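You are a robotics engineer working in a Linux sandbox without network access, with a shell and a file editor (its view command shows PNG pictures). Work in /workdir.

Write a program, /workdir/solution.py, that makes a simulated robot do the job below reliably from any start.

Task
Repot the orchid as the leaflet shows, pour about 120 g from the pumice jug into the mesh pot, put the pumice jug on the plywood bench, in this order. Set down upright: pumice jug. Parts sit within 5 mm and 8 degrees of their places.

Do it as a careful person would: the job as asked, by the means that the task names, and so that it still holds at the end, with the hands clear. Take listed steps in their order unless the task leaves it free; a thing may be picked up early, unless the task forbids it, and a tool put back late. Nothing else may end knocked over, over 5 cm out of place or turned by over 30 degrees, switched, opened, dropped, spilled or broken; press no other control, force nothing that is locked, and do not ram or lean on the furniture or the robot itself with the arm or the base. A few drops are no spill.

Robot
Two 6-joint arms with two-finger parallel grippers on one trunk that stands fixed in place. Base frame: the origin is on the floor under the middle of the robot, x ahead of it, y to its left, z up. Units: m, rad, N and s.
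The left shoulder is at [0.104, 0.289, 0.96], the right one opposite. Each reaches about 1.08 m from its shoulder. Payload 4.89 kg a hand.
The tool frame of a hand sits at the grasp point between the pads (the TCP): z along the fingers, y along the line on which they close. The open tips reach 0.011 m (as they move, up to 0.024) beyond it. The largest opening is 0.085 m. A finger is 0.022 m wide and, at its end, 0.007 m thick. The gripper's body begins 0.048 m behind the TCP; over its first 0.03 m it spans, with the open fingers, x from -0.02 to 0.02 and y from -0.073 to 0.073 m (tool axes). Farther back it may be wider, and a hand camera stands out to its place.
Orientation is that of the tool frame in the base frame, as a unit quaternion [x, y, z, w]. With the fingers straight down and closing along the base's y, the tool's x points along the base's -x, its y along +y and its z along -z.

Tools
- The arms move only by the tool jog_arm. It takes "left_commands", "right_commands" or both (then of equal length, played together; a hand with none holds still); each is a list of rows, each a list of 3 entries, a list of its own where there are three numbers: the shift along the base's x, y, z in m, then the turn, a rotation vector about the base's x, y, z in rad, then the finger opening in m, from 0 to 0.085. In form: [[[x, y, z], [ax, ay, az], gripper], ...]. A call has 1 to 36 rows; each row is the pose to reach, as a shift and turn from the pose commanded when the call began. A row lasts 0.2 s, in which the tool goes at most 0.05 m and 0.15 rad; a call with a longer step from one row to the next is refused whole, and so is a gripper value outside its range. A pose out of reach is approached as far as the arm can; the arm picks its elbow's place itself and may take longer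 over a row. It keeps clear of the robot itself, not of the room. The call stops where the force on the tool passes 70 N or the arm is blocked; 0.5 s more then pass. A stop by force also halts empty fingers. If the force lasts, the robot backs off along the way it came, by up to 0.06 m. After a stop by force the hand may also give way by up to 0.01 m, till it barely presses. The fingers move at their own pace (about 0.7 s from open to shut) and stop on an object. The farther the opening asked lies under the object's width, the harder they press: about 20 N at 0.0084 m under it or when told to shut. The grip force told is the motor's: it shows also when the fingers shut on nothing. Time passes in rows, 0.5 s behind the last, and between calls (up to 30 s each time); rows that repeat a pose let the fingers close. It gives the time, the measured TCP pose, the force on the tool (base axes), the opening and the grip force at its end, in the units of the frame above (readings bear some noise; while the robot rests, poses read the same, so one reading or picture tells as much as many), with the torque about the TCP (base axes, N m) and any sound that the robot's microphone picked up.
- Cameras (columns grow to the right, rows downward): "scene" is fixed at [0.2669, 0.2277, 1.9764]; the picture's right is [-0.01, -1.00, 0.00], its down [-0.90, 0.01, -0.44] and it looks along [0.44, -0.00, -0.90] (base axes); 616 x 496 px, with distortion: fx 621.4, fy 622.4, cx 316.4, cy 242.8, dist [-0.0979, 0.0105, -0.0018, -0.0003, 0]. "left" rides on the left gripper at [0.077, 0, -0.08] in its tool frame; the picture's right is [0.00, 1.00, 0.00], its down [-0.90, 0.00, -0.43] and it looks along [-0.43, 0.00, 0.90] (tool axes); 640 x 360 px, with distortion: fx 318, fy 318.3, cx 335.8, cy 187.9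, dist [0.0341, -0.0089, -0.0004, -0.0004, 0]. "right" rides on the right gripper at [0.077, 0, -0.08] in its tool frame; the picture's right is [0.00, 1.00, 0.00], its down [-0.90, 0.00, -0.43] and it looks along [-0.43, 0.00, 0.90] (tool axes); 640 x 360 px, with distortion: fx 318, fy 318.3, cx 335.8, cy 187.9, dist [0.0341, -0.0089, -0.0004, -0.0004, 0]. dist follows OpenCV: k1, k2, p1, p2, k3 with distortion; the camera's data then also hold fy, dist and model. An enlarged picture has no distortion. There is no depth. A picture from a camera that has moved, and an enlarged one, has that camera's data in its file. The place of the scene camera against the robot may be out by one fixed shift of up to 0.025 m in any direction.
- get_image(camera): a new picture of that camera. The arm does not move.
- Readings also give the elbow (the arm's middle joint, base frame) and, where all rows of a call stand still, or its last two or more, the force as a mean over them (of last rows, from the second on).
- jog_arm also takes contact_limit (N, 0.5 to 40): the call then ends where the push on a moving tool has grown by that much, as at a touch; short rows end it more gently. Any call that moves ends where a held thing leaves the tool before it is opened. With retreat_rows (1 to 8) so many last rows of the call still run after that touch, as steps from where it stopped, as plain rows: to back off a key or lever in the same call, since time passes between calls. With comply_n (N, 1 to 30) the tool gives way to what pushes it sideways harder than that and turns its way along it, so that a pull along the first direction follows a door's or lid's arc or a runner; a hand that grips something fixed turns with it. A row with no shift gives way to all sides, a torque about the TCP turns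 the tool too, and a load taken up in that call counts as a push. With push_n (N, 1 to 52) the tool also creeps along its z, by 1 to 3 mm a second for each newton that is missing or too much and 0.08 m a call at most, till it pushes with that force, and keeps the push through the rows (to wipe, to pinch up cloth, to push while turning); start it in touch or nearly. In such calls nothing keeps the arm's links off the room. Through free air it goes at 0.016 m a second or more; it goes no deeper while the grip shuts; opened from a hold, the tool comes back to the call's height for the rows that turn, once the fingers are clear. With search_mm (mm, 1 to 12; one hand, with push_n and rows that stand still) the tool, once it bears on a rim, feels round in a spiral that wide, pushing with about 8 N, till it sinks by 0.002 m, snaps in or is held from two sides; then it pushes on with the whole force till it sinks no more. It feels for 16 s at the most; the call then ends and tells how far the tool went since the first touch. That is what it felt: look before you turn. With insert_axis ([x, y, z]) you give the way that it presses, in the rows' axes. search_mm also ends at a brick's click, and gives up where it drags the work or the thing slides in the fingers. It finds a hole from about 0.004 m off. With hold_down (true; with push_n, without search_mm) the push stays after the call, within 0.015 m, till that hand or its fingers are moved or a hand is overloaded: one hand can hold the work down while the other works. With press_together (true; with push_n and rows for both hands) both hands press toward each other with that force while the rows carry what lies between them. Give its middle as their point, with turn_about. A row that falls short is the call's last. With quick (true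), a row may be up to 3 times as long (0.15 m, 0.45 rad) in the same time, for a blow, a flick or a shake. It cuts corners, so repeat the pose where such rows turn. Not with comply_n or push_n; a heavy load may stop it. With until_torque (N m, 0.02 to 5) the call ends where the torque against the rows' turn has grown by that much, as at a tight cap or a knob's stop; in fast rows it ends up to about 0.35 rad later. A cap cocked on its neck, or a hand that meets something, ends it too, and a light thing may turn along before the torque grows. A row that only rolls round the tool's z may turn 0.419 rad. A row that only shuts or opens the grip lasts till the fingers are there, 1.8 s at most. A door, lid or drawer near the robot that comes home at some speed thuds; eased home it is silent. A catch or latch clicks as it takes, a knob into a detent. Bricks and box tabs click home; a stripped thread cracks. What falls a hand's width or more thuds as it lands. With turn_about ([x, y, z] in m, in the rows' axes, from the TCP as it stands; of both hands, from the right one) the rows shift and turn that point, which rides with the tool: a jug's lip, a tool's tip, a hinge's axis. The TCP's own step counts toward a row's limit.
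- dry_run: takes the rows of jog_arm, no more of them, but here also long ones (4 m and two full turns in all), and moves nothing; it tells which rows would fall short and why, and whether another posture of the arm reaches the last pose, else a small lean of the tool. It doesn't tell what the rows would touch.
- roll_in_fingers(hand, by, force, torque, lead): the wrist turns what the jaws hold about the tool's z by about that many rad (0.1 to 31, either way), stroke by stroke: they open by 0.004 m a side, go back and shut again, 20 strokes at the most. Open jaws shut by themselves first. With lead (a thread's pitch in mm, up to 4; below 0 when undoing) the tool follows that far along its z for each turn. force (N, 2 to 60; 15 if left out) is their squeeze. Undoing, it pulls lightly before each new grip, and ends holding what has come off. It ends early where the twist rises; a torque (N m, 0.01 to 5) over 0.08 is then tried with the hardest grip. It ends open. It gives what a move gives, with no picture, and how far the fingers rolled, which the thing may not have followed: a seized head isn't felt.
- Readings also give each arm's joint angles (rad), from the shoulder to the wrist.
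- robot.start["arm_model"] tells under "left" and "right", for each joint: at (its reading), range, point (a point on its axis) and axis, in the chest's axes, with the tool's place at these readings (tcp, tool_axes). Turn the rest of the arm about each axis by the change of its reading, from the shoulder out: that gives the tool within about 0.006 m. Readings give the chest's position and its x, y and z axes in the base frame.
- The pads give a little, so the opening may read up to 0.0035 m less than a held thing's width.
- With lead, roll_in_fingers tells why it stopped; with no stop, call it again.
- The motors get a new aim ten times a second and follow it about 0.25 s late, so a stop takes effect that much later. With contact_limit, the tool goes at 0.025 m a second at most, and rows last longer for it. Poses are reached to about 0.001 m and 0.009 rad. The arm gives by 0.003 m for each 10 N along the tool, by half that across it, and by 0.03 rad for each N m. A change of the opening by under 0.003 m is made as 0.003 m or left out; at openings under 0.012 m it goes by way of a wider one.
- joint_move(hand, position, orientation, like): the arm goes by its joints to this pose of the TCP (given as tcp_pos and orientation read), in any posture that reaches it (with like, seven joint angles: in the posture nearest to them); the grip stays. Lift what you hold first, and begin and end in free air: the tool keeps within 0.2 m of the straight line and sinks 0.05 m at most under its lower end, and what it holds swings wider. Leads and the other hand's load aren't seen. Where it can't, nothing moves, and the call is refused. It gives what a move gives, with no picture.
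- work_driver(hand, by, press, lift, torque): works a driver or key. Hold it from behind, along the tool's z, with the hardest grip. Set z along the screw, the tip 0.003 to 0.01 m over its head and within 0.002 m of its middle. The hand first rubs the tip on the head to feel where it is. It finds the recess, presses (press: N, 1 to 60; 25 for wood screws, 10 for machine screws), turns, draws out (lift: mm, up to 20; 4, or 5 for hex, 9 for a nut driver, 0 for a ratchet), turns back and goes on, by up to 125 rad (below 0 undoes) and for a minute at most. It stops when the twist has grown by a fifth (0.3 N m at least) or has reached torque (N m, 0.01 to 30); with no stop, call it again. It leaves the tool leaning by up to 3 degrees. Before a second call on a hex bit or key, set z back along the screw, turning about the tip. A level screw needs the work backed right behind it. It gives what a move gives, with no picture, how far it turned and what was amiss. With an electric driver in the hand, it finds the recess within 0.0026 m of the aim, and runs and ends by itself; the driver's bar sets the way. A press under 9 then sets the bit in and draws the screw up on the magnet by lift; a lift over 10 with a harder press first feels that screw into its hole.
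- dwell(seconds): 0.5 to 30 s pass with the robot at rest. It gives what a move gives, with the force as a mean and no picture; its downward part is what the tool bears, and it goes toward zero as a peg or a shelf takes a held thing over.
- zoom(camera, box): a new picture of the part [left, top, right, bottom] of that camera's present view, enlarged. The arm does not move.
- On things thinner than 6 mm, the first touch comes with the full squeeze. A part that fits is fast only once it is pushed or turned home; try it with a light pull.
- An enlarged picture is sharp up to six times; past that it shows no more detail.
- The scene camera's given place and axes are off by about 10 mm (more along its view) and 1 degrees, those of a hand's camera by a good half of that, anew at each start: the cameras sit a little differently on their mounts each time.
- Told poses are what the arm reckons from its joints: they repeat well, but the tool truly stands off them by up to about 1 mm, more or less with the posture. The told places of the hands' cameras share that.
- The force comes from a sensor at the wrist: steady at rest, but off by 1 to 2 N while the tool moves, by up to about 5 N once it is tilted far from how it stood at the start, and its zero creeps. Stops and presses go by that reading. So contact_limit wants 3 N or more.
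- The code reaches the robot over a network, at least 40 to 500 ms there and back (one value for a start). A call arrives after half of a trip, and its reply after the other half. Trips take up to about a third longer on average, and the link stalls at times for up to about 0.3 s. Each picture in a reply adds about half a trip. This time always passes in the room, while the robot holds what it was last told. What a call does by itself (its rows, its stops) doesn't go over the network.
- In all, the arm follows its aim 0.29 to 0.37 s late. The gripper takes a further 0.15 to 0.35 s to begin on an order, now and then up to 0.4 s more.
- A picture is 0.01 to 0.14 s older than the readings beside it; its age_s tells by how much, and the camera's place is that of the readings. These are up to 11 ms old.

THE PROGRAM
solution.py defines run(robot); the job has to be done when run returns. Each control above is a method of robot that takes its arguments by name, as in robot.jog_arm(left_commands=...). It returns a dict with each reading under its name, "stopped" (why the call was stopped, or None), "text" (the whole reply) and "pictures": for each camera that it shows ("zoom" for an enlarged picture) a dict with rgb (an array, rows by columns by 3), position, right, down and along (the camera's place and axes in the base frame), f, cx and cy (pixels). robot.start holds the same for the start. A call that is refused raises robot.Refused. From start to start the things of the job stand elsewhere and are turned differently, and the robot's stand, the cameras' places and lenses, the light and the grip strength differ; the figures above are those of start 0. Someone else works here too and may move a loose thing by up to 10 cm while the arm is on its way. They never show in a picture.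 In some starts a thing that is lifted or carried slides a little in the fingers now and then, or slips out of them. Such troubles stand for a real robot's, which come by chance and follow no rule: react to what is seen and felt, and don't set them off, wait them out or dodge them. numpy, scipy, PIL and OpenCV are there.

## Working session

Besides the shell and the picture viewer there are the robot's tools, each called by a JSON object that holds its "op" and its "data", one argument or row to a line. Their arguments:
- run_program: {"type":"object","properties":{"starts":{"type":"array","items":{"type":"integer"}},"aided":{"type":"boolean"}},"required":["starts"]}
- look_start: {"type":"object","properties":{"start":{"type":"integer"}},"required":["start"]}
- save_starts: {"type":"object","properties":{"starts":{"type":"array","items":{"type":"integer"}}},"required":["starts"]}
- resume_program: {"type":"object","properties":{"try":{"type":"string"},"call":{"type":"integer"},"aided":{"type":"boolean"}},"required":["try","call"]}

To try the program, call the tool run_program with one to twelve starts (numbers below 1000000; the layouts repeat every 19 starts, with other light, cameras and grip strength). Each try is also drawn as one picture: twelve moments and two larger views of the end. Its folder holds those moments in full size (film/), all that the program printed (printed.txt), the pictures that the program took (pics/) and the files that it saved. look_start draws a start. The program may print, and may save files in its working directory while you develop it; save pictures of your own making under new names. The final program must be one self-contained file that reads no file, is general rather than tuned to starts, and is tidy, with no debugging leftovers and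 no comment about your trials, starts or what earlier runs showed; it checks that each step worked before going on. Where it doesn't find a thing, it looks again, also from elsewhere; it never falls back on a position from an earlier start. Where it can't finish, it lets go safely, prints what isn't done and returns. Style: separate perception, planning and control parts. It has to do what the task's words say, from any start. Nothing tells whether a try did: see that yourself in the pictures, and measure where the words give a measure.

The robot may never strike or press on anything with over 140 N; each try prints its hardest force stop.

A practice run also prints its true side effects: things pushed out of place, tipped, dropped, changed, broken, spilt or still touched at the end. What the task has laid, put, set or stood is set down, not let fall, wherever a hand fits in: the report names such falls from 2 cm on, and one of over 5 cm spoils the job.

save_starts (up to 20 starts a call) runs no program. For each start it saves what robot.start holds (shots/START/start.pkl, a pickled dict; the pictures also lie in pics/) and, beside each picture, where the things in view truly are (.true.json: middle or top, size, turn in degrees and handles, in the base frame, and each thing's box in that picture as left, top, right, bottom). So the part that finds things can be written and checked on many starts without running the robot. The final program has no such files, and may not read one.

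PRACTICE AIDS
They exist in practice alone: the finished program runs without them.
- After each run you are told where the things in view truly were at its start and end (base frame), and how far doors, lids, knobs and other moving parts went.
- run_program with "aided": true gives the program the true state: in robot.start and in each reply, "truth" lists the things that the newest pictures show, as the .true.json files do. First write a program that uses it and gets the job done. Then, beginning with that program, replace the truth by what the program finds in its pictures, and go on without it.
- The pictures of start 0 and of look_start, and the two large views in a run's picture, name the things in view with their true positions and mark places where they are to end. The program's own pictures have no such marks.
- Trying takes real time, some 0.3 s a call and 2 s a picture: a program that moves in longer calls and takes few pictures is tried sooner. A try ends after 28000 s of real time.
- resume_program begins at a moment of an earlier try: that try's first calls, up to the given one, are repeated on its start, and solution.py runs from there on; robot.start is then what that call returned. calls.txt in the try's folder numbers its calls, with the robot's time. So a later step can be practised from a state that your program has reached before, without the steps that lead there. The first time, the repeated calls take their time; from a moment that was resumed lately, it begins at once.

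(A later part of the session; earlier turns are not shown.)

```bash
cd /workdir; ls; wc -l src/*.py dev/*.py; cat build.sh; cat src/a_geometry.py src/b_kit.py
```

```text
build.sh
dev
mont.py
pics
runs
shots
solution.py
src
start0
   139 src/a_geometry.py
   140 src/b_kit.py
   307 src/c_perception.py
   294 src/d_planning.py
    60 src/e_control.py
   171 src/f_job.py
    49 dev/aided.py
    29 dev/ba0.py
    25 dev/ba1.py
    14 dev/dat.py
    24 dev/e1.py
    16 dev/e10.py
    22 dev/e11.py
    15 dev/e12.py
     9 dev/e13.py
    19 dev/e14.py
    25 dev/e15.py
    19 dev/e16.py
    22 dev/e2.py
    29 dev/e3.py
    10 dev/e4.py
    24 dev/e5.py
    12 dev/e6.py
    17 dev/e7.py
    25 dev/e8.py
    27 dev/e9.py
    43 dev/gauge0.py
    16 dev/lay.py
    83 dev/lib0.py
    45 dev/lib1.py
     9 dev/logs.py
    19 dev/meas.py
    26 dev/orch1.py
    42 dev/pt.py
    17 dev/resume.py
    17 dev/t_cal.py
    11 dev/t_dbg.py
    13 dev/t_kin.py
    14 dev/t_pg.py
    12 dev/t_plan.py
    10 dev/t_pour.py
    63 dev/vis0.py
    18 dev/world0.py
    14 dev/x1.py
     6 dev/x2.py
  2021 total
#!/bin/bash
cd /workdir; cat src/[a-f]_*.py > solution.py
for f in "$@"; do grep -v "^from lay\|^sys.path" dev/$f.py >> solution.py; done
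python3 -c "import ast;ast.parse(open('/workdir/solution.py').read())"
"""Repot an orchid and top it up with pumice.

The left arm does the work; the right one lends its camera. Poses are 4x4 matrices in the base
frame, lengths are metres and angles degrees. A thing's frame lies in the middle of its foot.
The file has five parts: geometry and the kit, perception, planning, control, and the job.
"""
from collections import Counter
from dataclasses import dataclass, replace
from functools import cached_property, lru_cache
from itertools import islice, product

import cv2
import numpy as np
from scipy.ndimage import map_coordinates
from scipy.optimize import least_squares
from scipy.spatial import cKDTree
from scipy.spatial.transform import Rotation

# ======================================================================================
# Geometry
# ======================================================================================

X, Y, Z = np.eye(3)
DOWN = np.diag([-1.0, 1.0, -1.0, 1.0])
norm = np.linalg.norm
inv = np.linalg.inv


class Failed(Exception):
    """A step did not work out; the message says what was seen or felt."""


def toward(yaw):
    return np.array([np.cos(np.radians(yaw)), np.sin(np.radians(yaw)), 0.0])


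def bearing(vector):
    return np.degrees(np.arctan2(vector[1], vector[0]))


def wrap(angle, period=360):
    return (angle + period / 2) % period - period / 2


def rigid(position=(0, 0, 0), rotvec=(0, 0, 0)):
    pose = np.eye(4)
    pose[:3, :3] = cv2.Rodrigues(np.array(rotvec, float))[0]
    pose[:3, 3] = position
    return pose


def rigids(changes):
    """Poses from rows of a shift and a rotation vector."""
    poses = np.tile(np.eye(4), (len(changes), 1, 1))
    poses[:, :3, :3] = Rotation.from_rotvec(changes[:, 3:]).as_matrix()
    poses[:, :3, 3] = changes[:, :3]
    return poses


def turn(axis, angle):
    return rigid(rotvec=np.radians(angle) * np.asarray(axis))


def at(position, yaw=0.0):
    return rigid(position, np.radians(yaw) * Z)


def spot(pose):
    return pose[..., :3, 3]


def yaw_of(pose):
    return bearing(pose[:3, 0])


def tilt_of(pose):
    return np.degrees(np.arccos(np.clip(pose[2, 2], -1, 1)))


def rotvec(start, end):
    return Rotation.from_matrix(end[:3, :3] @ start[:3, :3].T).as_rotvec()


def apply(pose, points):
    return points @ np.swapaxes(pose[..., :3, :3], -1, -2) + (
        pose[..., None, :3, 3] if pose.ndim > 2 else pose[:3, 3])


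def resample(poses, step, angle):
    """The path through the poses, without its first one, in pieces of at most step and angle."""
    out = []
    for start, end in zip(poses, poses[1:]):
        move, swing = spot(end) - spot(start), rotvec(start, end)
        count = max(1, int(np.ceil(max(norm(move) / step, np.degrees(norm(swing)) / angle))))
        for part in np.arange(1, count + 1) / count:
            pose = rigid(rotvec=swing * part) @ start
            pose[:3, 3] = spot(start) + move * part
            out.append(pose)
    return out


def line(start, end, step):
    start, end = np.array(start, float), np.array(end, float)
    return np.linspace(start, end, int(np.ceil(norm(end - start) / step)) + 1)


def circle(radius, height, count, middle=(0, 0)):
    angle = np.linspace(0, 2 * np.pi, count, endpoint=False)
    return np.c_[middle[0] + radius * np.cos(angle), middle[1] + radius * np.sin(angle),
                 np.full(count, height)]


def dashes(points):
    """Short strokes, as pairs of points, along the line through the points."""
    middles = (points[1:] + points[:-1]) / 2
    return np.stack([middles, middles + np.diff(points, axis=0) / 100], 1)


def ring(radius, height, count, middle=(0, 0)):
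    points = circle(radius, height, count, middle)
    return np.stack([points, points + (np.roll(points, -1, 0) - np.roll(points, 1, 0)) / 100], 1)


def chain(*corners, step=0.005):
    return np.vstack([dashes(line(a, b, step)) for a, b in zip(corners, corners[1:])])


def lathe(*profile, middle=(0, 0), step=0.003):
    """Points on the surface swept by a profile of (radius, height) corners."""
    return np.vstack([circle(r, z, 1 + int(2 * np.pi * r / step), middle)
                      for a, b in zip(profile, profile[1:]) for r, z in line(a, b, step)])


def block(low, high, step=0.003):
    """Points on the faces of a box."""
    axes = [line([a], [b], step)[:, 0] for a, b in zip(low, high)]
    grid = np.stack(np.meshgrid(*axes), -1).reshape(-1, 3)
    return grid[(np.isclose(grid, low) | np.isclose(grid, high)).any(1)]


# ======================================================================================
# The kit: shapes of its parts, where they belong and how they can be held
# ======================================================================================

COVER_RIM, COVER_HEIGHT = 0.0745, 0.115
MESH_RIM, MESH_HEIGHT = 0.066, 0.105
JUG_RIM, JUG_HEIGHT = 0.042, 0.125
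CANE_TUBE = at(0.047 * X)
GAUGE_TUBE = at(0.045 * toward(-118))
TAG_SLOT = at(0.048 * toward(118), 118)
LEAF_FAN = ((0.075, -0.029, 0.029), (0.125, -0.030, 0.030), (0.160, -0.045, 0.042),
            (0.185, -0.074, 0.073), (0.235, -0.082, 0.078), (0.252, -0.086, -0.020))


@dataclass(frozen=True)
class Grasp:
    tool: np.ndarray      # the tool in the thing's frame
    back: np.ndarray      # from there to where the open hand is clear of the thing
    cost: float = 0.0


@dataclass(frozen=True, eq=False)
class Part:
    name: str
    surface: np.ndarray
    grasps: tuple = ()
    period: int = 360           # it is the same after a turn by this much
    opening: float = 0.0        # fingers on the way in
    squeeze: float = 0.0        # opening asked for when gripping
    release: float = 0.0        # fingers on the way out
    held: tuple = (0.0, 0.0)    # range of the opening read with the thing in the hand
    lift: float = 0.03          # way up that frees it where it first stands
    entry: float = 0.03         # way down into its place
    leans: tuple = ((0, 0),)    # how far it may lean at the foot and the top of those ways


def finger_tip(opening):
    """How far the finger tips reach beyond the TCP."""
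    return np.sqrt(0.057 ** 2 - (opening / 2 - 0.005) ** 2) - 0.0328


def pinch(tips, yaw, lean, reach=0.024):
    """Tool with its finger tips at a point, closing across yaw and leaning toward it."""
    return at(tips, yaw) @ turn(Y, lean) @ DOWN @ at(-reach * Z)


def corner_pinch(corner, yaw, lean):
    """As pinch, placed by the pads' leading corner, which is the higher one."""
    return pinch(corner, yaw, lean) @ at(-np.sign(lean) * 0.011 * X)


def rim_pinches(radius, height, slope, depth, azimuths):
    grasps = []
    for azimuth, side, lean in product(azimuths, (90, -90), (0, 15, -15, 30, -30, 45, -45, 55, -55)):
        wall = turn(Z, azimuth) @ at([radius, 0, height]) @ turn(Y, slope)
        tips = (0.008 * abs(np.sin(np.radians(lean))) - depth) * Z
        grasps.append(Grasp(wall @ pinch(tips, side, lean), wall[:3, 2] * 0.045, abs(lean) / 45))
    return tuple(grasps)


def orchid_surface():
    height, left, right = np.array(LEAF_FAN).T
    rows = [block((np.interp(z, height, left), -0.014, z), (np.interp(z, height, right), 0.02, z),
                  0.004) for z in np.arange(0.075, 0.253, 0.004)]
    return np.vstack(rows + [lathe((0.024, 0.006), (0.024, 0.075))])


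def handle_surface():
    bends = ((0.042, 0, 0.103), (0.066, 0, 0.102), (0.0745, 0, 0.093), (0.0745, 0, 0.04),
             (0.04, 0, 0.025))
    core = np.vstack([line(a, b, 0.003) for a, b in zip(bends, bends[1:])])
    return np.vstack([core + 0.0055 * side for side in (X, -X, Y, -Y, Z, -Z)])


def along_tool(tool, way, cost=0.0):
    return Grasp(tool, -way * tool[:3, 2], cost)


COVER = Part("cover pot", np.vstack([lathe((0.05, 0.008), (0.07, 0.115), (COVER_RIM, 0.115)),
                                     lathe((COVER_RIM, 0.115), (0.055, 0), step=0.005)]))
OLD_POT = Part("old pot", lathe((0.03, 0), (0.038, 0.07), (0.044, 0.072)))
HOLDER = Part("holder", block((-0.02, -0.075, 0), (0.02, 0.075, 0.035)))
RISER = Part(
    "riser", lathe((0.043, 0), (0.043, 0.02), (0.047, 0.02), (0.047, 0)),
    tuple(Grasp(pinch([0.025, 0, 0.01], 180, lean), 0.05 * Z, abs(lean - 15) / 20)
          for lean in (15, 10, 20)),
    period=60, opening=0.016, release=0.013, held=(0.0015, 0.0045), entry=0.12)
MESH = Part(
    "mesh pot",
    np.vstack([lathe((0.045, 0), (0.06, 0.105), (MESH_RIM, 0.105), (0.063, 0.098), (0.047, 0))]
              + [lathe((r, 0.105), (r, 0.055), middle=spot(tube))
                 for tube, r in ((CANE_TUBE, 0.0073), (GAUGE_TUBE, 0.01), (TAG_SLOT, 0.01))]),
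    rim_pinches(0.0597, MESH_HEIGHT, 9, 0.013, (45, 60, 75, 160, 180, 200, 285, 300, 315)),
    opening=0.024, release=0.016, held=(0.002, 0.007), entry=0.105)
CONE = Part(
    "air cone", lathe((0.024, 0), (0.024, 0.004), (0.0115, 0.004), (0.0115, 0.035), (0.004, 0.048)),
    tuple(along_tool(pinch(0.027 * Z, 0, lean, 0.023), 0.06, abs(lean) / 30)
          for lean in (0, 20, -20, 40, -40)),
    period=15, opening=0.04, squeeze=0.012, release=0.027, held=(0.018, 0.026), entry=0.115)
ORCHID = Part(
    "orchid", orchid_surface(),
    tuple(Grasp(at([0.015, 0, 0.2], yaw) @ DOWN, 0.08 * Z) for yaw in (0, 180)),
    opening=0.08, release=0.045, held=(0.022, 0.032), lift=0.085, entry=0.11,
    leans=((0, 0), (0, 5), (0, 9), (2, 11), (4, 13), (6, 15)))
CANE = Part(
    "cane", lathe((0.0035, 0), (0.0035, 0.2), (0, 0.2)),
    tuple(Grasp(pinch([-0.006 * np.sin(np.radians(lean)), 0, 0.175], 0, lean), 0.045 * Z,
                abs(lean) / 30) for lean in (0, 10, 20, 30, -10, -20, -30)),
    period=15, opening=0.03, release=0.016, held=(0.004, 0.009), lift=0.045, entry=0.06)
GAUGE = Part(
    "gauge", lathe((0.006, 0), (0.006, 0.091), (0, 0.091)),
    tuple(along_tool(corner_pinch([-0.006 * np.sign(lean), 0, 0.076], 0, lean), 0.045,
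                     abs(abs(lean) - 25) / 30) for lean in (25, 35, -25, -35)),
    period=15, opening=0.03, squeeze=0.004, release=0.02, held=(0.009, 0.014), lift=0.045, entry=0.06)
TAG = Part(
    "name tag", block((-0.001, -0.009, 0), (0.001, 0.009, 0.09), 0.002),
    tuple(along_tool(corner_pinch(0.077 * Z - 0.002 * Y, side * 90, side * lean), 0.04,
                     abs(lean - 35) / 30) for side in (1, -1) for lean in (25, 35, 45, 55)),
    opening=0.018, release=0.01, held=(0.0008, 0.0035), lift=0.045, entry=0.05)
JUG = Part(
    "pumice jug",
    np.vstack([lathe((0.039, 0), (JUG_RIM, 0.125), (0.039, 0.125), (0.037, 0.09), (0, 0.09)),
               handle_surface()]),
    rim_pinches(0.0405, JUG_HEIGHT, 1, 0.021, range(45, 316, 45)),
    opening=0.025, release=0.02, held=(0.002, 0.009), lift=0.02, entry=0.02)
JUG_BY_HANDLE = Part(
    "pumice jug", JUG.surface,
    tuple(along_tool(at([0.073, 0, 0.072], 180) @ turn(Y, dip - 90) @ DOWN, 0.045)
          for dip in (20, 15, 10, 5, 0)),
    opening=0.04, release=0.04, held=(0.008, 0.013), lift=0.03)

# The leaflet's steps: each part, what it goes into, and its place in the frame of that.
SEATS = {RISER: (COVER, at(0.008 * Z, 90)),
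         MESH: (COVER, at(0.028 * Z)),
         CONE: (MESH, at(0.004 * Z, -62)),
         ORCHID: (MESH, at(0.004 * Z, -90)),
         CANE: (MESH, CANE_TUBE @ at(0.064 * Z)),
         GAUGE: (MESH, GAUGE_TUBE @ at(0.064 * Z)),
         TAG: (MESH, TAG_SLOT @ at(0.074 * Z))}
```

```bash
cd /workdir; cat src/c_perception.py
```

```text
# ======================================================================================
# Perception
# ======================================================================================

@dataclass(frozen=True)
class Looks:
    marks: tuple                          # rows of a colour, whether it shows (1 or -1) and where
    edges: np.ndarray = None              # sharp edges, as dashes
    rods: tuple = ()                      # round shafts: radius, lower and upper end


def slot_edges(across, along):
    corners = [(across, along, 0), (-across, along, 0), (-across, -along, 0), (across, -along, 0)]
    return chain(*apply(TAG_SLOT @ at(MESH_HEIGHT * Z), np.array(corners + corners[:1])))


def disc(radius, height):
    return np.vstack([circle(radius, height, 10), circle(radius / 2, height, 5)])


def midribs(*which):
    """Points along some of the orchid's leaves."""
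    leaves = (((-82, 16, 251), (-68, 16, 238), (-52, 17, 218), (-38, 14, 190)),
              ((-66, -5, 184), (-55, -4, 177), (-44, -2, 163)),
              ((70, 6, 229), (55, 6, 217), (44, 6, 203)),
              ((66, -6, 183), (55, -4, 177), (47, -1, 166)),
              ((-12, 1, 218), (-11, 2, 185), (-19, 2, 140), (-17, 2, 95)),
              ((2, 5, 230), (1, -3, 140), (0, -2, 82)),
              ((21, -2, 226), (11, 2, 190), (19, 4, 140), (18, 2, 95)))
    return np.vstack([chain(*np.array(leaves[k]) / 1000, step=0.008 if k < 4 else 0.025)[:, 0] for k in which])


LOOKS = {
    COVER: Looks((("blue", 1, disc(0.064, 0.115)), ("blue", -1, circle(0.086, 0.115, 12))),
                 ring(COVER_RIM, COVER_HEIGHT, 80)),
    RISER: Looks((("grey", 1, np.vstack([circle(0.045, 0.02, 18), circle(0.003, 0.02, 6)])),
                  ("wood", 1, np.vstack([circle(0.06, 0.02, 12), circle(0.03, 0.02, 13)]))),
                 np.vstack([ring(0.047, 0.02, 36), ring(0.043, 0.02, 36), ring(0.008, 0.02, 6)]
                           + [apply(turn(Z, spoke), chain((0.012, y, 0.02), (0.04, y, 0.02), step=0.007))
                              for spoke in range(0, 360, 60) for y in (0.0015, -0.0015)])),
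    MESH: Looks((("dark", 1, disc(0.052, 0.105)), ("dark", -1, circle(0.078, 0.105, 14)),
                 ("blue", -1, disc(0.05, 0.105))),
                np.vstack([ring(MESH_RIM, 0.105, 44), ring(0.0597, 0.105, 28),
                           slot_edges(0.0045, 0.0135), slot_edges(0.0025, 0.011)]
                          + [ring(radius, 0.105, 12, spot(tube)) for tube, radius in (
                              (CANE_TUBE, 0.0073), (CANE_TUBE, 0.0048),
                              (GAUGE_TUBE, 0.0098), (GAUGE_TUBE, 0.0075))])),
    CONE: Looks((("green", 1, np.vstack([disc(0.02, 0.004), line(0.01 * Z, 0.046 * Z, 0.007)])),
                 ("green", -1, circle(0.031, 0, 14))),
                np.vstack([ring(0.024, 0.0035, 40), ring(0.005, 0.048, 12)]), ((0.0115, 0.006, 0.028),)),
    OLD_POT: Looks((("grey", 1, circle(0.04, 0.072, 24)),),
                   np.vstack([ring(0.042, 0.072, 40), ring(0.037, 0.072, 40)])),
    ORCHID: Looks((("green", 1, midribs(0, 1, 2, 3)), ("green", 1, midribs(4, 5, 6)),
                   ("green", -1, np.array([(x, y, z) for x, z in ((-0.098, 0.25), (-0.084, 0.18), (0.088, 0.225), (0.082, 0.18))
                                           for y in (-0.015, 0.015)])))),
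    CANE: Looks((("green", 1, line(0.04 * Z, 0.197 * Z, 0.008)),
                 ("green", -1, np.vstack([circle(0.018, z, 6) for z in (0.06, 0.12, 0.18)]))),
                ring(0.0035, 0.2, 12), ((0.0035, 0.035, 0.2),)),
    GAUGE: Looks((("wood", -1, line(0.035 * Z, 0.075 * Z, 0.004)),),
                 ring(0.006, 0.091, 12), ((0.006, 0.03, 0.09),)),
    TAG: Looks((("yellow", 1, np.vstack([line((0, y, 0.04), (0, y, 0.087), 0.008) for y in (-0.007, 0.007)])),),
               chain((0, -0.009, 0.032), (0, -0.009, 0.09), (0, 0.009, 0.09), (0, 0.009, 0.032), step=0.003)),
    JUG: Looks((("grey", 1, np.vstack([disc(0.03, 0.03), disc(0.03, 0.06)])),
                ("grey", 1, line((0.05, 0, 0.103), (0.072, 0, 0.098), 0.004)),
                ("grey", -1, np.vstack([circle(0.06, 0, 14), circle(0.055, 0.125, 14)]))),
               np.vstack([ring(JUG_RIM, JUG_HEIGHT, 40), ring(0.039, JUG_HEIGHT, 40)]
                         + [chain((0.047, y, 0.103), (0.066, y, 0.102), (0.0745, y, 0.093), (0.0745, y, 0.04), step=0.004)
                            for y in (-0.0055, 0.0055)]), ((0.0405, 0.005, 0.12),)),
}


def finger_corners(tool, opening):
    """The corners of four convex pieces that cover the fingers."""
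    pad = ((-0.001, 0.001), (0.008, 0.001), (0.015, -0.02), (0.015, -0.04), (-0.001, -0.04))
    link = ((-0.001, -0.036), (0.022, -0.034), (0.036, -0.05), (0.036, -0.06), (-0.01, -0.06))
    return [apply(tool, np.array([(x, side * (opening / 2 + y), finger_tip(opening) + z)
                                  for x in (-width, width) for y, z in piece]))
            for side in (1, -1) for piece, width in ((pad, 0.012), (link, 0.018))]


def plays(spread=0.0, rise=0.0, tilt=0.0, yaw=0.0):
    """How far a pose may be off: its shift and turn along and about the three axes."""
    return np.array([spread, spread, rise, *np.radians([tilt, tilt, yaw])])


class Camera:
    """What is learnt about a camera: the error of its mount, and the colour that wood has in it."""

    def __init__(self):
        self.mount, self.wood = np.eye(4), np.log([190.0, 162.0, 125.0])


class View:
    """A picture, with the corners of the fingers that may show in it."""

    def __init__(self, picture, camera, fingers=()):
        self.camera, self.fingers, self.maps = camera, fingers, {}
        self.light = np.log(np.float32(picture["rgb"]) + 8)
        self.size = np.array(self.light.shape[1::-1])
        self.told = rigid(picture["position"], Rotation.from_matrix(
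            np.column_stack([picture[axis] for axis in ("right", "down", "along")])).as_rotvec())
        self.focal = np.array([picture["f"], picture.get("fy", picture["f"])])
        self.centre = np.array([picture["cx"], picture["cy"]])
        self.lens = picture.get("dist", np.zeros(5))

    @property
    def pose(self):
        return self.told @ self.camera.mount

    def project(self, points):
        pose = self.pose
        local = (points - spot(pose)) @ pose[:3, :3]
        x, y = np.moveaxis(np.clip(local[..., :2] / np.maximum(local[..., 2:], 1e-3), -1.5, 1.5), -1, 0)
        k1, k2, p1, p2, _ = self.lens
        r2 = x * x + y * y
        gain = 1 + r2 * (k1 + r2 * k2) + 2 * (p1 * y + p2 * x)
        return np.stack([x * gain + p2 * r2, y * gain + p1 * r2], -1) * self.focal + self.centre

    def scale(self, points):
        """Pixels to the metre at the points."""
        return self.focal[0] / np.maximum(apply(inv(self.pose), points)[..., 2], 0.02)

    @cached_property
    def clear(self):
        """One where the picture shows something other than the fingers."""
        mask = np.pad(np.ones(self.size[::-1] - 6, np.float32), 3)
        for corners in self.fingers:
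            cv2.fillConvexPoly(mask, cv2.convexHull(np.int32(self.project(corners))), 0)
        return mask

    def colour(self, name, blur):
        """From 1 where the picture has that colour to -1 where it has not."""
        if (name, blur) not in self.maps:
            red, green, blue = cv2.split(cv2.GaussianBlur(self.light, (0, 0), 0.7) - np.float32(self.camera.wood))
            warm, verdant, bright = red - blue, green - red, (red + green + blue) / 3
            margins = {"wood": (warm + 0.11, 0.4 - warm, 0.08 - verdant, verdant + 0.15, bright + 1.2),
                       "grey": (-0.15 - warm, warm + 0.45, 0.2 - verdant, (bright + 0.9) / 4),
                       "dark": ((-0.5 - bright) / 4,),
                       "blue": (-0.6 - warm, blue - green - 0.3),
                       "green": (verdant - 0.19, green - blue + 0.08),
                       "yellow": (green - blue - 0.45, 0.12 - verdant, verdant + 0.2)}[name]
            shown = np.clip(np.min(margins, 0) / 0.04, -1, 1) * self.clear
            self.maps[name, blur] = cv2.GaussianBlur(shown, (0, 0), blur)
        return self.maps[name, blur]

    def grain(self, blur):
        """The direction across edges as a complex number of twice its angle, near 1 for clear ones."""
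        if blur not in self.maps:
            smooth = cv2.GaussianBlur(self.light, (0, 0), max(0.7, blur / 2))
            slope = cv2.Sobel(smooth, cv2.CV_32F, 1, 0) + 1j * cv2.Sobel(smooth, cv2.CV_32F, 0, 1)
            grain = (slope ** 2).sum(-1)
            grain *= self.clear / (np.sqrt(abs(grain)) + 1e-6) / (np.sqrt(abs(grain)) + 0.4 / blur ** 0.5)
            self.maps[blur] = cv2.GaussianBlur(grain.real, (0, 0), blur) + 1j * cv2.GaussianBlur(grain.imag, (0, 0), blur)
        return self.maps[blur]

    def trace(self, strokes, reach):
        """Where the picture's edges pass the strokes: pixels, their normals, and which were found."""
        start, end = np.moveaxis(self.project(strokes), 1, 0)
        along = (end - start) / np.maximum(norm(end - start, axis=1, keepdims=True), 1e-9)
        across = along[:, ::-1] * [1, -1]
        reach = max(1.5, reach * np.median(self.scale(strokes[:, 0])))
        ways = np.arange(-reach - 1, reach + 1.1, 0.5)
        pixels = (start + ways[:, None, None] * across) + np.arange(-2, 3)[:, None, None, None] * along
        smooth = cv2.GaussianBlur(self.light, (0, 0), 0.7)
        profile = np.mean([cv2.remap(smooth, np.float32(band), None, cv2.INTER_CUBIC) for band in pixels], 0)
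        step = norm(profile[2:] - profile[:-2], axis=-1)
        peak, each = step[1:-1].argmax(0) + 1, np.arange(len(strokes))
        before, top, after = step[peak - 1, each], step[peak, each], step[peak + 1, each]
        way = ways[peak + 1] + 0.25 * (before - after) / np.minimum(before - 2 * top + after, -1e-6)
        found = (top > np.maximum(np.maximum(before, after), 0.03)) & (pick(self.clear, start) > 0.5)
        return start + way[:, None] * across, across, found


def pick(image, pixels):
    """The image's values at the pixels, and zero outside it."""
    return map_coordinates(image, [pixels[..., 1], pixels[..., 0]], order=1)


def outline(looks, pose, view):
    """The edges that a thing shows to a view, as strokes in its own frame."""
    eye = apply(inv(pose), spot(view.pose))
    strokes = [] if looks.edges is None else [looks.edges]
    for (radius, low, high), side in product(looks.rods, (1, -1)):
        flank = radius * toward(bearing(eye) + side * np.degrees(np.arccos(radius / max(norm(eye[:2]), radius))))
        strokes.append(chain(flank + low * Z, flank + high * Z, step=(high - low) / 20))
    return np.vstack(strokes)


def blur_for(view, pose, width):
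    """A width at the thing in pixels, in steps of half an octave so that the maps can be kept."""
    return float(2 ** (np.round(2 * np.log2(max(0.7, width * view.scale(spot(pose))))) / 2))


def colour_score(looks, views, poses, width):
    """How well the colours agree with a thing at each pose, from -1 to 1; the worst mark counts most."""
    scores = []
    for name, sign, points in looks.marks:
        agreed, shown = 0, 0.5
        for view in views:
            pixels = view.project(apply(poses, points))
            agreed += sign * pick(view.colour(name, blur_for(view, poses[len(poses) // 2], width)), pixels).mean(-1)
            shown += pick(view.clear, pixels).mean(-1)
        scores.append(agreed / shown)
    return (np.min(scores, 0) + np.mean(scores, 0)) / 2


def edge_score(looks, views, poses, width):
    """How well the pictures' edges agree with a thing at each pose, from -1 to 1."""
    scores = []
    for view in views:
        strokes = outline(looks, poses[0], view)
        start, end = (view.project(apply(poses, strokes[:, k])) for k in (0, 1))
        along = (end - start) @ [1, 1j] + 1e-9
        grain = pick(view.grain(blur_for(view, poses[0], width)), start)
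        scores.append(-(grain * (along.conj() / abs(along)) ** 2).real.mean(-1))
    return np.mean(scores, 0)


def match(looks, views, poses, width):
    score = colour_score(looks, views, poses, width)
    return score if looks.edges is None else score / 4 + edge_score(looks, views, poses, width)


def misses(view, strokes, traced):
    """How far the strokes lie from the edges that were traced for them, in units of the noise."""
    pixels, across, found = traced
    noise = np.maximum(0.3, 0.0003 * view.scale(strokes[:, 0]))
    return (np.sum((view.project(strokes[:, 0]) - pixels) * across, 1) / noise)[found]


def fit(part, views, guess, play, pivot=np.eye(4)):
    """A thing's pose near the guess, and the share of its features that the views bear out.

    The play counts in the frame of the pivot, which is given in the frame of the thing."""
    looks, random = LOOKS[part], np.random.default_rng(0)
    posed = lambda changes: guess @ pivot @ rigids(changes * play) @ inv(pivot)
    best = np.zeros((1, 6))
    for shrink, width in ((1, 0.002), (0.5, 0.002), (0.3, 0.0014), (0.15, 0.001), (0.08, 0.0007), (0.04, 0.0007)):
        tries = np.vstack([best, random.choice(best, 500) + shrink * random.normal(size=(500, 6))])
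        scores = match(looks, views, posed(tries), width) - 0.002 * np.sum(tries ** 2, 1)
        best = tries[np.argsort(-scores)[:20]]
    change = best[0]
    if looks.edges is None:
        pose = posed(best[:5].mean(0, keepdims=True))[0]
        return pose, colour_score(looks, views, pose[None], 0.001)[0]
    for reach in (0.0012, 0.0008):
        pose = posed(change[None])[0]
        shapes = [outline(looks, pose, view) for view in views]
        traces = [view.trace(apply(pose, shape), reach) for view, shape in zip(views, shapes)]

        def errors(change):
            pose = posed(change[None])[0]
            return np.concatenate([misses(view, apply(pose, shape), traced)
                                   for view, shape, traced in zip(views, shapes, traces)])

        def costs(change):
            error = errors(change)
            return np.r_[np.sign(error) * np.sqrt(np.log1p(error ** 2) * 30 / max(len(error), 1)), change]

        change = least_squares(costs, change, diff_step=None, xtol=1e-3, ftol=1e-3).x
    pose = posed(change[None])[0]
    shown = sum(pick(view.clear, view.project(apply(pose, shape[:, 0]))).sum() for view, shape in zip(views, shapes))
    return pose, np.sum(abs(errors(change)) < 1.5) / max(shown, 20)


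def find(part, views, height, middle=(0.75, 0.2), radius=0.5):
    """The likeliest pose of a thing that stands on the bench, and its support."""
    looks, ways = LOOKS[part], np.arange(-radius, radius, 0.006)
    poses = rigids(np.array([(middle[0] + x, middle[1] + y, height, 0, 0, 0) for x in ways for y in ways]))
    poses = poses[np.argsort(-colour_score(looks, views, poses, 0.004))[:1200]]
    scores, found = match(looks, views, poses, 0.003), []
    for _ in range(3):
        pose = poses[scores.argmax()]
        scores[norm(spot(poses) - spot(pose), axis=1) < 0.025] = -1
        for play in (plays(0.006, yaw=4), plays(0.003, yaw=3)):
            turns = np.array([pose @ turn(Z, angle) for angle in range(0, part.period, 2)])
            pose, support = fit(part, views, turns[match(looks, views, turns, 0.0014).argmax()], play)
        found.append((match(looks, views, pose[None], 0.001)[0], pose, support))
    return max(found, key=lambda row: row[0])


def calibrate(camera, sightings, places):
    """Corrects the camera's mount from views of rims; gives the height of the bench."""
    parts = list(dict.fromkeys(part for part, _ in sightings))
    tops = {part: part.surface[:, 2].max() * Z for part in parts}
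    for play in (plays(0.008, 0.009, yaw=3), plays(0.002, 0.002, yaw=2)):
        seen = []
        for part, view in sightings:
            pose, support = fit(part, [view], places[part], play)
            if support > 0.5:
                seen.append((parts.index(part), view.told, apply(inv(view.pose) @ pose, tops[part])))

        def errors(values):
            mount, middles = rigid(values[:3], values[3:6]), values[6:].reshape(-1, 3)
            pairs = [(apply(inv(told @ mount), middles[k]), local) for k, told, local in seen]
            return np.r_[np.ravel([(*(a[:2] / a[2] - b[:2] / b[2]) / 0.001, (a[2] / b[2] - 1) / 0.01)
                                   for a, b in pairs]), (values - start) / 0.02]

        start = np.r_[np.zeros(6), np.ravel([apply(places[part], tops[part]) for part in parts])]
        o = least_squares(errors, start, loss="soft_l1", x_scale=0.001)
        values = o.x
        camera.mount = rigid(values[:3], values[3:6])
        places = {part: at(middle - tops[part], yaw_of(places[part]))
                  for part, middle in zip(parts, values[6:].reshape(-1, 3))}
    return places, len(seen), np.median(abs(o.fun)), values[:6]
```

```bash
cd /workdir; cat src/d_planning.py
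```

```text
# ======================================================================================
# Planning
# ======================================================================================

FAR = 0.03
TRUNK = 0.2
ARM_RADIUS = 0.044
OVERHANG = 0.06
STEEPEST, ROLL = 106, 25


@lru_cache(maxsize=None)
def hand_spheres(opening):
    """Rows of (x, y, z, radius) in the tool frame that cover the gripper and its camera."""
    half = opening / 2
    tip = finger_tip(opening)
    swing = 0.8 * (1 - opening / 0.085) - 0.12
    knuckle = (0.0306 + 0.0317 * np.cos(swing), -0.0835 + 0.0317 * np.sin(swing))
    joint = (half + 0.0255, tip - 0.051)
    bars = (((half + 0.0035, tip - 0.0035), (half + 0.0035, tip - 0.0035), 0.0075, 0.0035),
            ((half + 0.0035, tip - 0.0035), (half + 0.0035, tip - 0.0035), 0.0, 0.0035),
            ((half + 0.0055, tip - 0.012), (half + 0.0065, tip - 0.036), 0.005, 0.0055),
            ((half + 0.015, tip - 0.046), joint, 0.007, 0.007),
            (joint, knuckle, 0.007, 0.007),
            ((half + 0.0075, tip - 0.0445), (0.0132, -0.0775), 0.013, 0.0065))
    rows = {(x, side * y, z, radius) for start, end, offset, radius in bars
            for y, z in line(start, end, 0.013) for x in (offset, -offset) for side in (1, -1)}
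    body = [(0, y, -0.068, 0.02) for y in (-0.015, 0.015)]
    body += [(0, 0, -z, 0.041) for z in np.arange(0.1, 0.22, 0.025)]
    body += [(0.083, 0, -0.092, 0.021), (0.052, 0, -0.1, 0.016), (-0.044, 0, -0.095, 0.021)]
    return np.array(sorted(rows) + body)


class Kinematics:
    """Closed-form postures of one arm, elbow up; the right arm mirrors the left."""

    def __init__(self, start, side):
        model = start["arm_model"][side]
        point, axis = np.array(model["point"]), np.array(model["axis"])
        self.base = np.array(start["chest position"]) + point[0]
        self.mirror = np.array([1, 1 if side == "left" else -1, 1])
        self.limits = np.delete(np.array(model["range"]), 2, axis=0)
        across = axis[1]
        self.upper, self.lower = (norm(np.cross(point[b] - point[a], across))
                                  for a, b in ((1, 3), (3, 4)))
        self.offset = abs((point[5] - point[0]) @ across)
        self.wrist = abs((point[6] - point[4]) @ axis[5])
        self.hand = abs((np.array(model["tcp"]) - point[5]) @ axis[6])

    def solve(self, poses):
        """Joint angles, spare reach (negative: none) and spheres on the arm, for each pose."""
        tool_x, tool_z = poses[..., :3, 0] * self.mirror, poses[..., :3, 2] * self.mirror
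        centre = (spot(poses) - self.base) * self.mirror - self.hand * tool_z
        aside = np.clip(self.offset / norm(centre[..., :2], axis=-1), 0, 1)
        swing = np.arctan2(centre[..., 1], centre[..., 0]) + np.arcsin(aside)
        out = np.stack([np.cos(swing), np.sin(swing), 0 * swing], -1)
        across = np.cross(Z, out)
        dot = lambda a, b: np.sum(a * b, -1)
        pitch = np.arctan2(dot(tool_z, out), -tool_z[..., 2])
        link = out * np.cos(pitch)[..., None] + Z * np.sin(pitch)[..., None]
        wrist = centre - self.wrist * link + self.offset * across
        span = norm(wrist, axis=-1)
        bend = np.arccos(np.clip((span ** 2 - self.upper ** 2 - self.lower ** 2)
                                 / (2 * self.upper * self.lower), -1, 1))
        raised = np.arctan2(dot(wrist, out), wrist[..., 2]) - np.arctan2(
            self.lower * np.sin(bend), self.upper + self.lower * np.cos(bend))
        side = np.arcsin(np.clip(dot(tool_z, across), -1, 1))
        roll = np.arctan2(dot(np.cross(link, tool_x), tool_z), -dot(link, tool_x))
        joints = np.stack([-swing, raised, bend, raised + bend + pitch, np.pi / 2 + side, roll], -1)
        slack = np.minimum(joints - self.limits[:, 0], self.limits[:, 1] - joints).min(-1)
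        spare = np.min([self.upper + self.lower - 0.004 - span, (slack - 0.05) / 5,
                        (1.15 - abs(side)) / 5], axis=0)
        elbow = self.upper * (out * np.sin(raised)[..., None] + Z * np.cos(raised)[..., None])
        balls = [centre - 0.02 * tool_z] + [centre - way * link for way in (-0.012, 0.05, 0.112)]
        balls += [wrist + way * across for way in (-0.12, -0.075, -0.03, 0.02)]
        balls += [wrist + share * (elbow - wrist) for share in np.linspace(0.1, 1, 9)]
        return joints, spare, np.stack(balls, -2) * self.mirror + self.base


class Space:
    """What stands in the way: surface points, the bench top and the robot's own body."""

    def __init__(self, arm, bench, clouds):
        self.arm, self.bench = arm, bench
        self.tree = cKDTree(np.vstack(clouds))

    def gaps(self, points, radii, bench=True):
        gap = self.tree.query(points, distance_upper_bound=FAR + np.max(radii))[0] - radii
        if bench:
            below = np.maximum(points[..., 2] - self.bench[2], 0)
            before = np.maximum(self.bench[0] - points[..., 0], 0)
            beside = self.bench[1] + OVERHANG - points[..., 1]
            gap = np.minimum(gap, np.minimum(np.hypot(below, before), beside) - radii)
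        return np.minimum(gap.min(-1), FAR)

    def clearance(self, poses, opening, load=None):
        """Least distance of the hand, the arm and a load from everything else, for each pose."""
        hand = hand_spheres(opening)
        points, arm = apply(poses, hand[:, :3]), self.arm.solve(poses)[2]
        gap = np.minimum(self.gaps(points, hand[:, 3]), self.gaps(arm, ARM_RADIUS))
        bulk = points[..., -10:, None, :] - arm[..., None, 7:13, :]
        gap = np.minimum(gap, norm(bulk, axis=-1).min((-1, -2)) - 0.095)
        gap = np.minimum(gap, norm(arm[..., :8, :2], axis=-1).min(-1) - TRUNK - ARM_RADIUS)
        if load is not None:
            gap = np.minimum(gap, self.gaps(apply(poses, load), 0.004))
        return gap

    def strain(self, paths):
        """Cost of reaching along each path: infinite where the arm cannot follow it."""
        joints, spare, _ = self.arm.solve(paths)
        jump = abs(np.diff(joints, axis=-2)).max((-1, -2), initial=0)
        least = spare.min(-1)
        return np.where((least < 0) | (jump > 1), np.inf, np.maximum(0, 1 - least / 0.03) ** 2)

    def price(self, paths, opening, least=0.001):
        """Cost of short ways close to things: their strain, and more the tighter they are."""
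        cost = self.strain(paths)
        able = np.isfinite(cost)
        if able.any():
            gap = self.clearance(paths[able], opening).min(-1)
            cost[able] += np.where(gap < least, np.inf, 4 * np.maximum(0, 1 - gap / 0.015) ** 2)
        return cost

    def attitude(self, pose):
        """A tool orientation as its swing from straight down and its yaw, unwound as the wrist is."""
        axis = np.cross(-Z, pose[:3, 2])
        swing = axis / max(norm(axis), 1e-9) * np.arccos(np.clip(-pose[2, 2], -1, 1))
        facing = bearing(spot(pose) - self.arm.base)
        middle = facing + np.degrees(self.arm.solve(pose)[0][5]) * self.arm.mirror[1]
        return np.r_[swing, middle + wrap(yaw_of(rigid(rotvec=-swing) @ pose @ DOWN) - middle)]

    def path(self, stops, attitudes, pivot):
        """Poses that take the pivot, a point in the tool frame, straight from stop to stop."""
        rows = np.c_[stops, attitudes]
        scale = np.array([0.015] * 3 + [0.08] * 3 + [4.5])
        rows = np.vstack([np.linspace(a, b, 1 + max(1, int(norm((b - a) / scale))), endpoint=False)
                          for a, b in zip(rows, rows[1:])] + [rows[-1]])
        poses = np.tile(np.eye(4), (len(rows), 1, 1))
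        poses[:, :3, :3] = (Rotation.from_rotvec(rows[:, 3:6]) * Rotation.from_rotvec(
            np.radians(rows[:, 6:]) * Z)).as_matrix() @ DOWN[:3, :3]
        poses[:, :3, 3] = rows[:, :3] - poses[:, :3, :3] @ pivot
        return poses

    def route(self, start, end, opening, load=None, pivot=np.zeros(3)):
        """The cheapest of a family of paths that go up, across and down; None if all are blocked."""
        a, b = apply(start, pivot), apply(end, pivot)
        first, last = self.attitude(start), self.attitude(end)
        ends = self.clearance(np.array([start, end]), opening, load)
        aside = toward(bearing(b - a) + 90)
        options = [(norm(b - a), 0, np.array([a, a, (a + b) / 2, b, b]))]
        for rise, pull, bow, share in product((0, 0.03, 0.06, 0.1, 0.15, 0.2, 0.27), (0, 0.05, 0.12, 0.22),
                                              (0, 0.06, -0.06, 0.13, -0.13), (0, 0.4)):
            top = max(a[2], b[2]) + rise
            up, over = [np.r_[p[:2], top] - pull * toward(bearing(p - self.arm.base)) for p in (a, b)]
            stops = np.array([a, up, (up + over) / 2 + bow * aside, over, b])
            length = norm(np.diff(stops, axis=0), axis=1).sum()
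            options.append((length + 0.1 * share + abs(bow), share, stops))
        best, cheapest = None, np.inf
        for length, share, stops in sorted(options, key=lambda option: option[0]):
            if length >= cheapest:
                break
            poses = self.path(stops, [first + (last - first) * part
                                      for part in (0, share, 0.5, 1 - share, 1)], pivot)
            if not np.isfinite(self.strain(poses[3:])):
                continue
            away = [norm(spot(poses) + poses[:, :3, :3] @ pivot - stop, axis=1) for stop in (a, b)]
            wish = np.min([np.full(len(poses), FAR)] + [gap + way / 2 for gap, way in zip(ends, away)], 0)
            gap = self.clearance(poses, opening, load)
            cost = length + 40 * np.maximum(0, wish - gap).max()
            if (gap > np.minimum(wish - 0.002, 0.008)).all() and cost < cheapest:
                best, cheapest = poses, cost
        return best


def viewpoints(space, blockers, camera, target, distance, heading, slant, spin=0):
    """Tool poses that aim the hand's camera at target, the nearest to the wish first.

    The camera looks toward heading, slant away from straight down, and is rolled by spin."""
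    overhead = turn(Z, -90) @ DOWN
    changes = np.array(list(product((0, 20, -20, 45, -45, 80, -80), (0, 10, -10, 20, 30),
                                    (0, 40, -40, 90, -90), (0, 0.05))))
    eyes = np.array([at(target, heading + swing) @ turn(Y, -slant - tip)
                     @ at((distance + back) * Z, spin + roll) @ overhead
                     for swing, tip, roll, back in changes])
    tools = eyes @ inv(camera)
    sight = target + (spot(eyes) - target)[:, None] * np.linspace(0.1, 1, 19)[:, None]
    cost = (abs(changes) @ [1 / 40, 1 / 15, 1 / 90, 8] + space.price(tools[:, None], 0.085, 0.02)
            + 6 * (1 - blockers.gaps(sight, 0.0, bench=False) / FAR))
    return [tools[k] for k in np.argsort(cost)[:8] if np.isfinite(cost[k])]


@dataclass
class Transfer:
    """Tool poses for moving a thing: in to the grip, up, down into its place, and away."""
    held: np.ndarray      # the thing in the tool frame
    goal: np.ndarray
    approach: np.ndarray
    lift: np.ndarray
    entry: np.ndarray
    retreat: np.ndarray


def leaning(poses, moves, axis, angles):
    """Paths on which poses move straight by a vector, while they lean about their own origin."""
    shares = np.linspace(0, 1, 7)
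    paths = np.array([turn(axis, angle) for angle in np.interp(shares, (0, 1), angles)])
    paths = paths @ poses[..., None, :, :]
    paths[..., :3, 3] = spot(poses)[..., None, :] + moves[..., None, :] * shares[:, None]
    return paths


def plan_end(space, part, grasps, pose, height, opening):
    """For each turn and grasp of a thing at pose: the cost, the hand's way out, and its way up."""
    turns = np.array([turn(Z, angle) for angle in range(0, 360, part.period)])
    tools = turns[:, None] @ np.array([grasp.tool for grasp in grasps])
    backs = np.array([grasp.back for grasp in grasps]) @ (pose @ turns)[:, :3, :3].transpose(0, 2, 1)
    axis = toward(bearing(space.arm.base - spot(pose)) + 90)
    itself = Space(space.arm, space.bench, [apply(pose, part.surface)])
    best = np.full(tools.shape[:2], np.inf)
    outs, ups = np.zeros((2, *best.shape, 7, 4, 4))
    for lean in part.leans:
        up = leaning(pose, height * Z, axis, lean) @ tools[:, :, None]
        out = leaning(up[:, :, 0], backs, axis, (0, lean[1] - lean[0]))
        cost = space.price(out, opening) + space.price(up, part.held[1]) + sum(lean) / 8
        able = np.isfinite(cost)
        if able.any():
            cost[able] += np.where(itself.clearance(out[able], opening).min(-1) < -0.004, np.inf, 0)
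        better = cost < best
        best[better], outs[better], ups[better] = cost[better], out[better], up[better]
    return best, outs, ups


def plan_transfers(space, part, pose, goals, grasps, lift, entry):
    """Yields ways to move a thing to one of the (pose, cost) goals, the cheapest first."""
    taking, approaches, lifts = plan_end(space, part, grasps, pose, lift, part.opening)
    taking += [grasp.cost for grasp in grasps]
    able = np.flatnonzero(np.isfinite(taking).any(0))
    found = []
    for goal, extra in goals if len(able) else ():
        placing, retreats, entries = plan_end(space, part, [grasps[k] for k in able], goal, entry,
                                              part.release)
        for first, (last, column) in product(range(len(taking)), np.argwhere(np.isfinite(placing))):
            k, spin = able[column], (last - first) * part.period
            swing = abs(wrap(yaw_of(goal) + spin - yaw_of(pose)))
            found.append((taking[first, k] + placing[last, column] + extra + swing / 300, first, k,
                          goal @ turn(Z, spin), entries[last, column], retreats[last, column]))
    offered = Counter()
    for cost, first, k, goal, up, out in sorted(found, key=lambda row: row[0]):
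        offered[k] += 1
        if np.isfinite(cost) and offered[k] <= 3:
            yield Transfer(inv(turn(Z, first * part.period) @ grasps[k].tool), goal,
                           approaches[first, k][::-1], lifts[first, k], up[::-1], out)


def load_points(part, held):
    """A sparse cover of a held thing, in the tool frame."""
    _, first = np.unique(np.round(part.surface / 0.012), axis=0, return_index=True)
    return apply(held, part.surface[first])


def tipped(pot, tilt, roll=0.0):
    """The jug tipped over the gap in front of the orchid, and rolled about its own axis."""
    lip = spot(pot) + [-0.046, 0, MESH_HEIGHT + np.interp(tilt, (45, 60, 80), (0.032, 0.02, 0.01))]
    return at(lip) @ turn(Y, tilt) @ at([-JUG_RIM, 0, -JUG_HEIGHT]) @ turn(Z, 150 + roll)


def pouring_grasps(space, pot):
    """The grasps of the handle with which the arm can go through the whole of a pour."""
    jugs = np.array([tipped(pot, tilt, roll) for tilt, roll in (
        (45, 0), (60, 0), (80, 0), (80, ROLL), (80, -ROLL), (STEEPEST, -ROLL), (STEEPEST, ROLL))])
    costs = space.price(np.array([jugs @ grasp.tool for grasp in JUG_BY_HANDLE.grasps]), 0.012)
    return [Grasp(grasp.tool, grasp.back, cost)
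            for grasp, cost in zip(JUG_BY_HANDLE.grasps, costs) if np.isfinite(cost)]


def free_places(space, part, near):
    """Places on the front of the bench with room all round, each with a cost for the way there."""
    places = np.array([[space.bench[0] + x, near[1] + y, space.bench[2]]
                       for x in (0.09, 0.115, 0.14, 0.18, 0.22) for y in np.arange(-0.12, 0.31, 0.03)])
    room = space.tree.query(places + 0.02 * Z)[0] - np.sort(norm(part.surface[:, :2], axis=1))[
        len(part.surface) * 3 // 4]
    return [(place, 3 * norm(place - near) + 40 * max(0, 0.05 - gap))
            for place, gap in zip(places, room) if gap > 0.03]


def jug_stations(space, jug, grasps):
    """Poses of the jug in which its handle can be taken for pouring, the best first."""
    stations = []
    for (place, cost), aside in product(free_places(space, JUG, spot(jug)), (-40, -20, 0, 20, 40)):
        pose = at(place, bearing(space.arm.base - place) + aside)
        taking = plan_end(space, JUG_BY_HANDLE, grasps, pose, JUG_BY_HANDLE.lift, JUG_BY_HANDLE.opening)[0]
        stations.append((pose, cost + abs(aside) / 80 + np.min(taking + [grasp.cost for grasp in grasps])))
    return sorted((station for station in stations if np.isfinite(station[1])), key=lambda pair: pair[1])
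```

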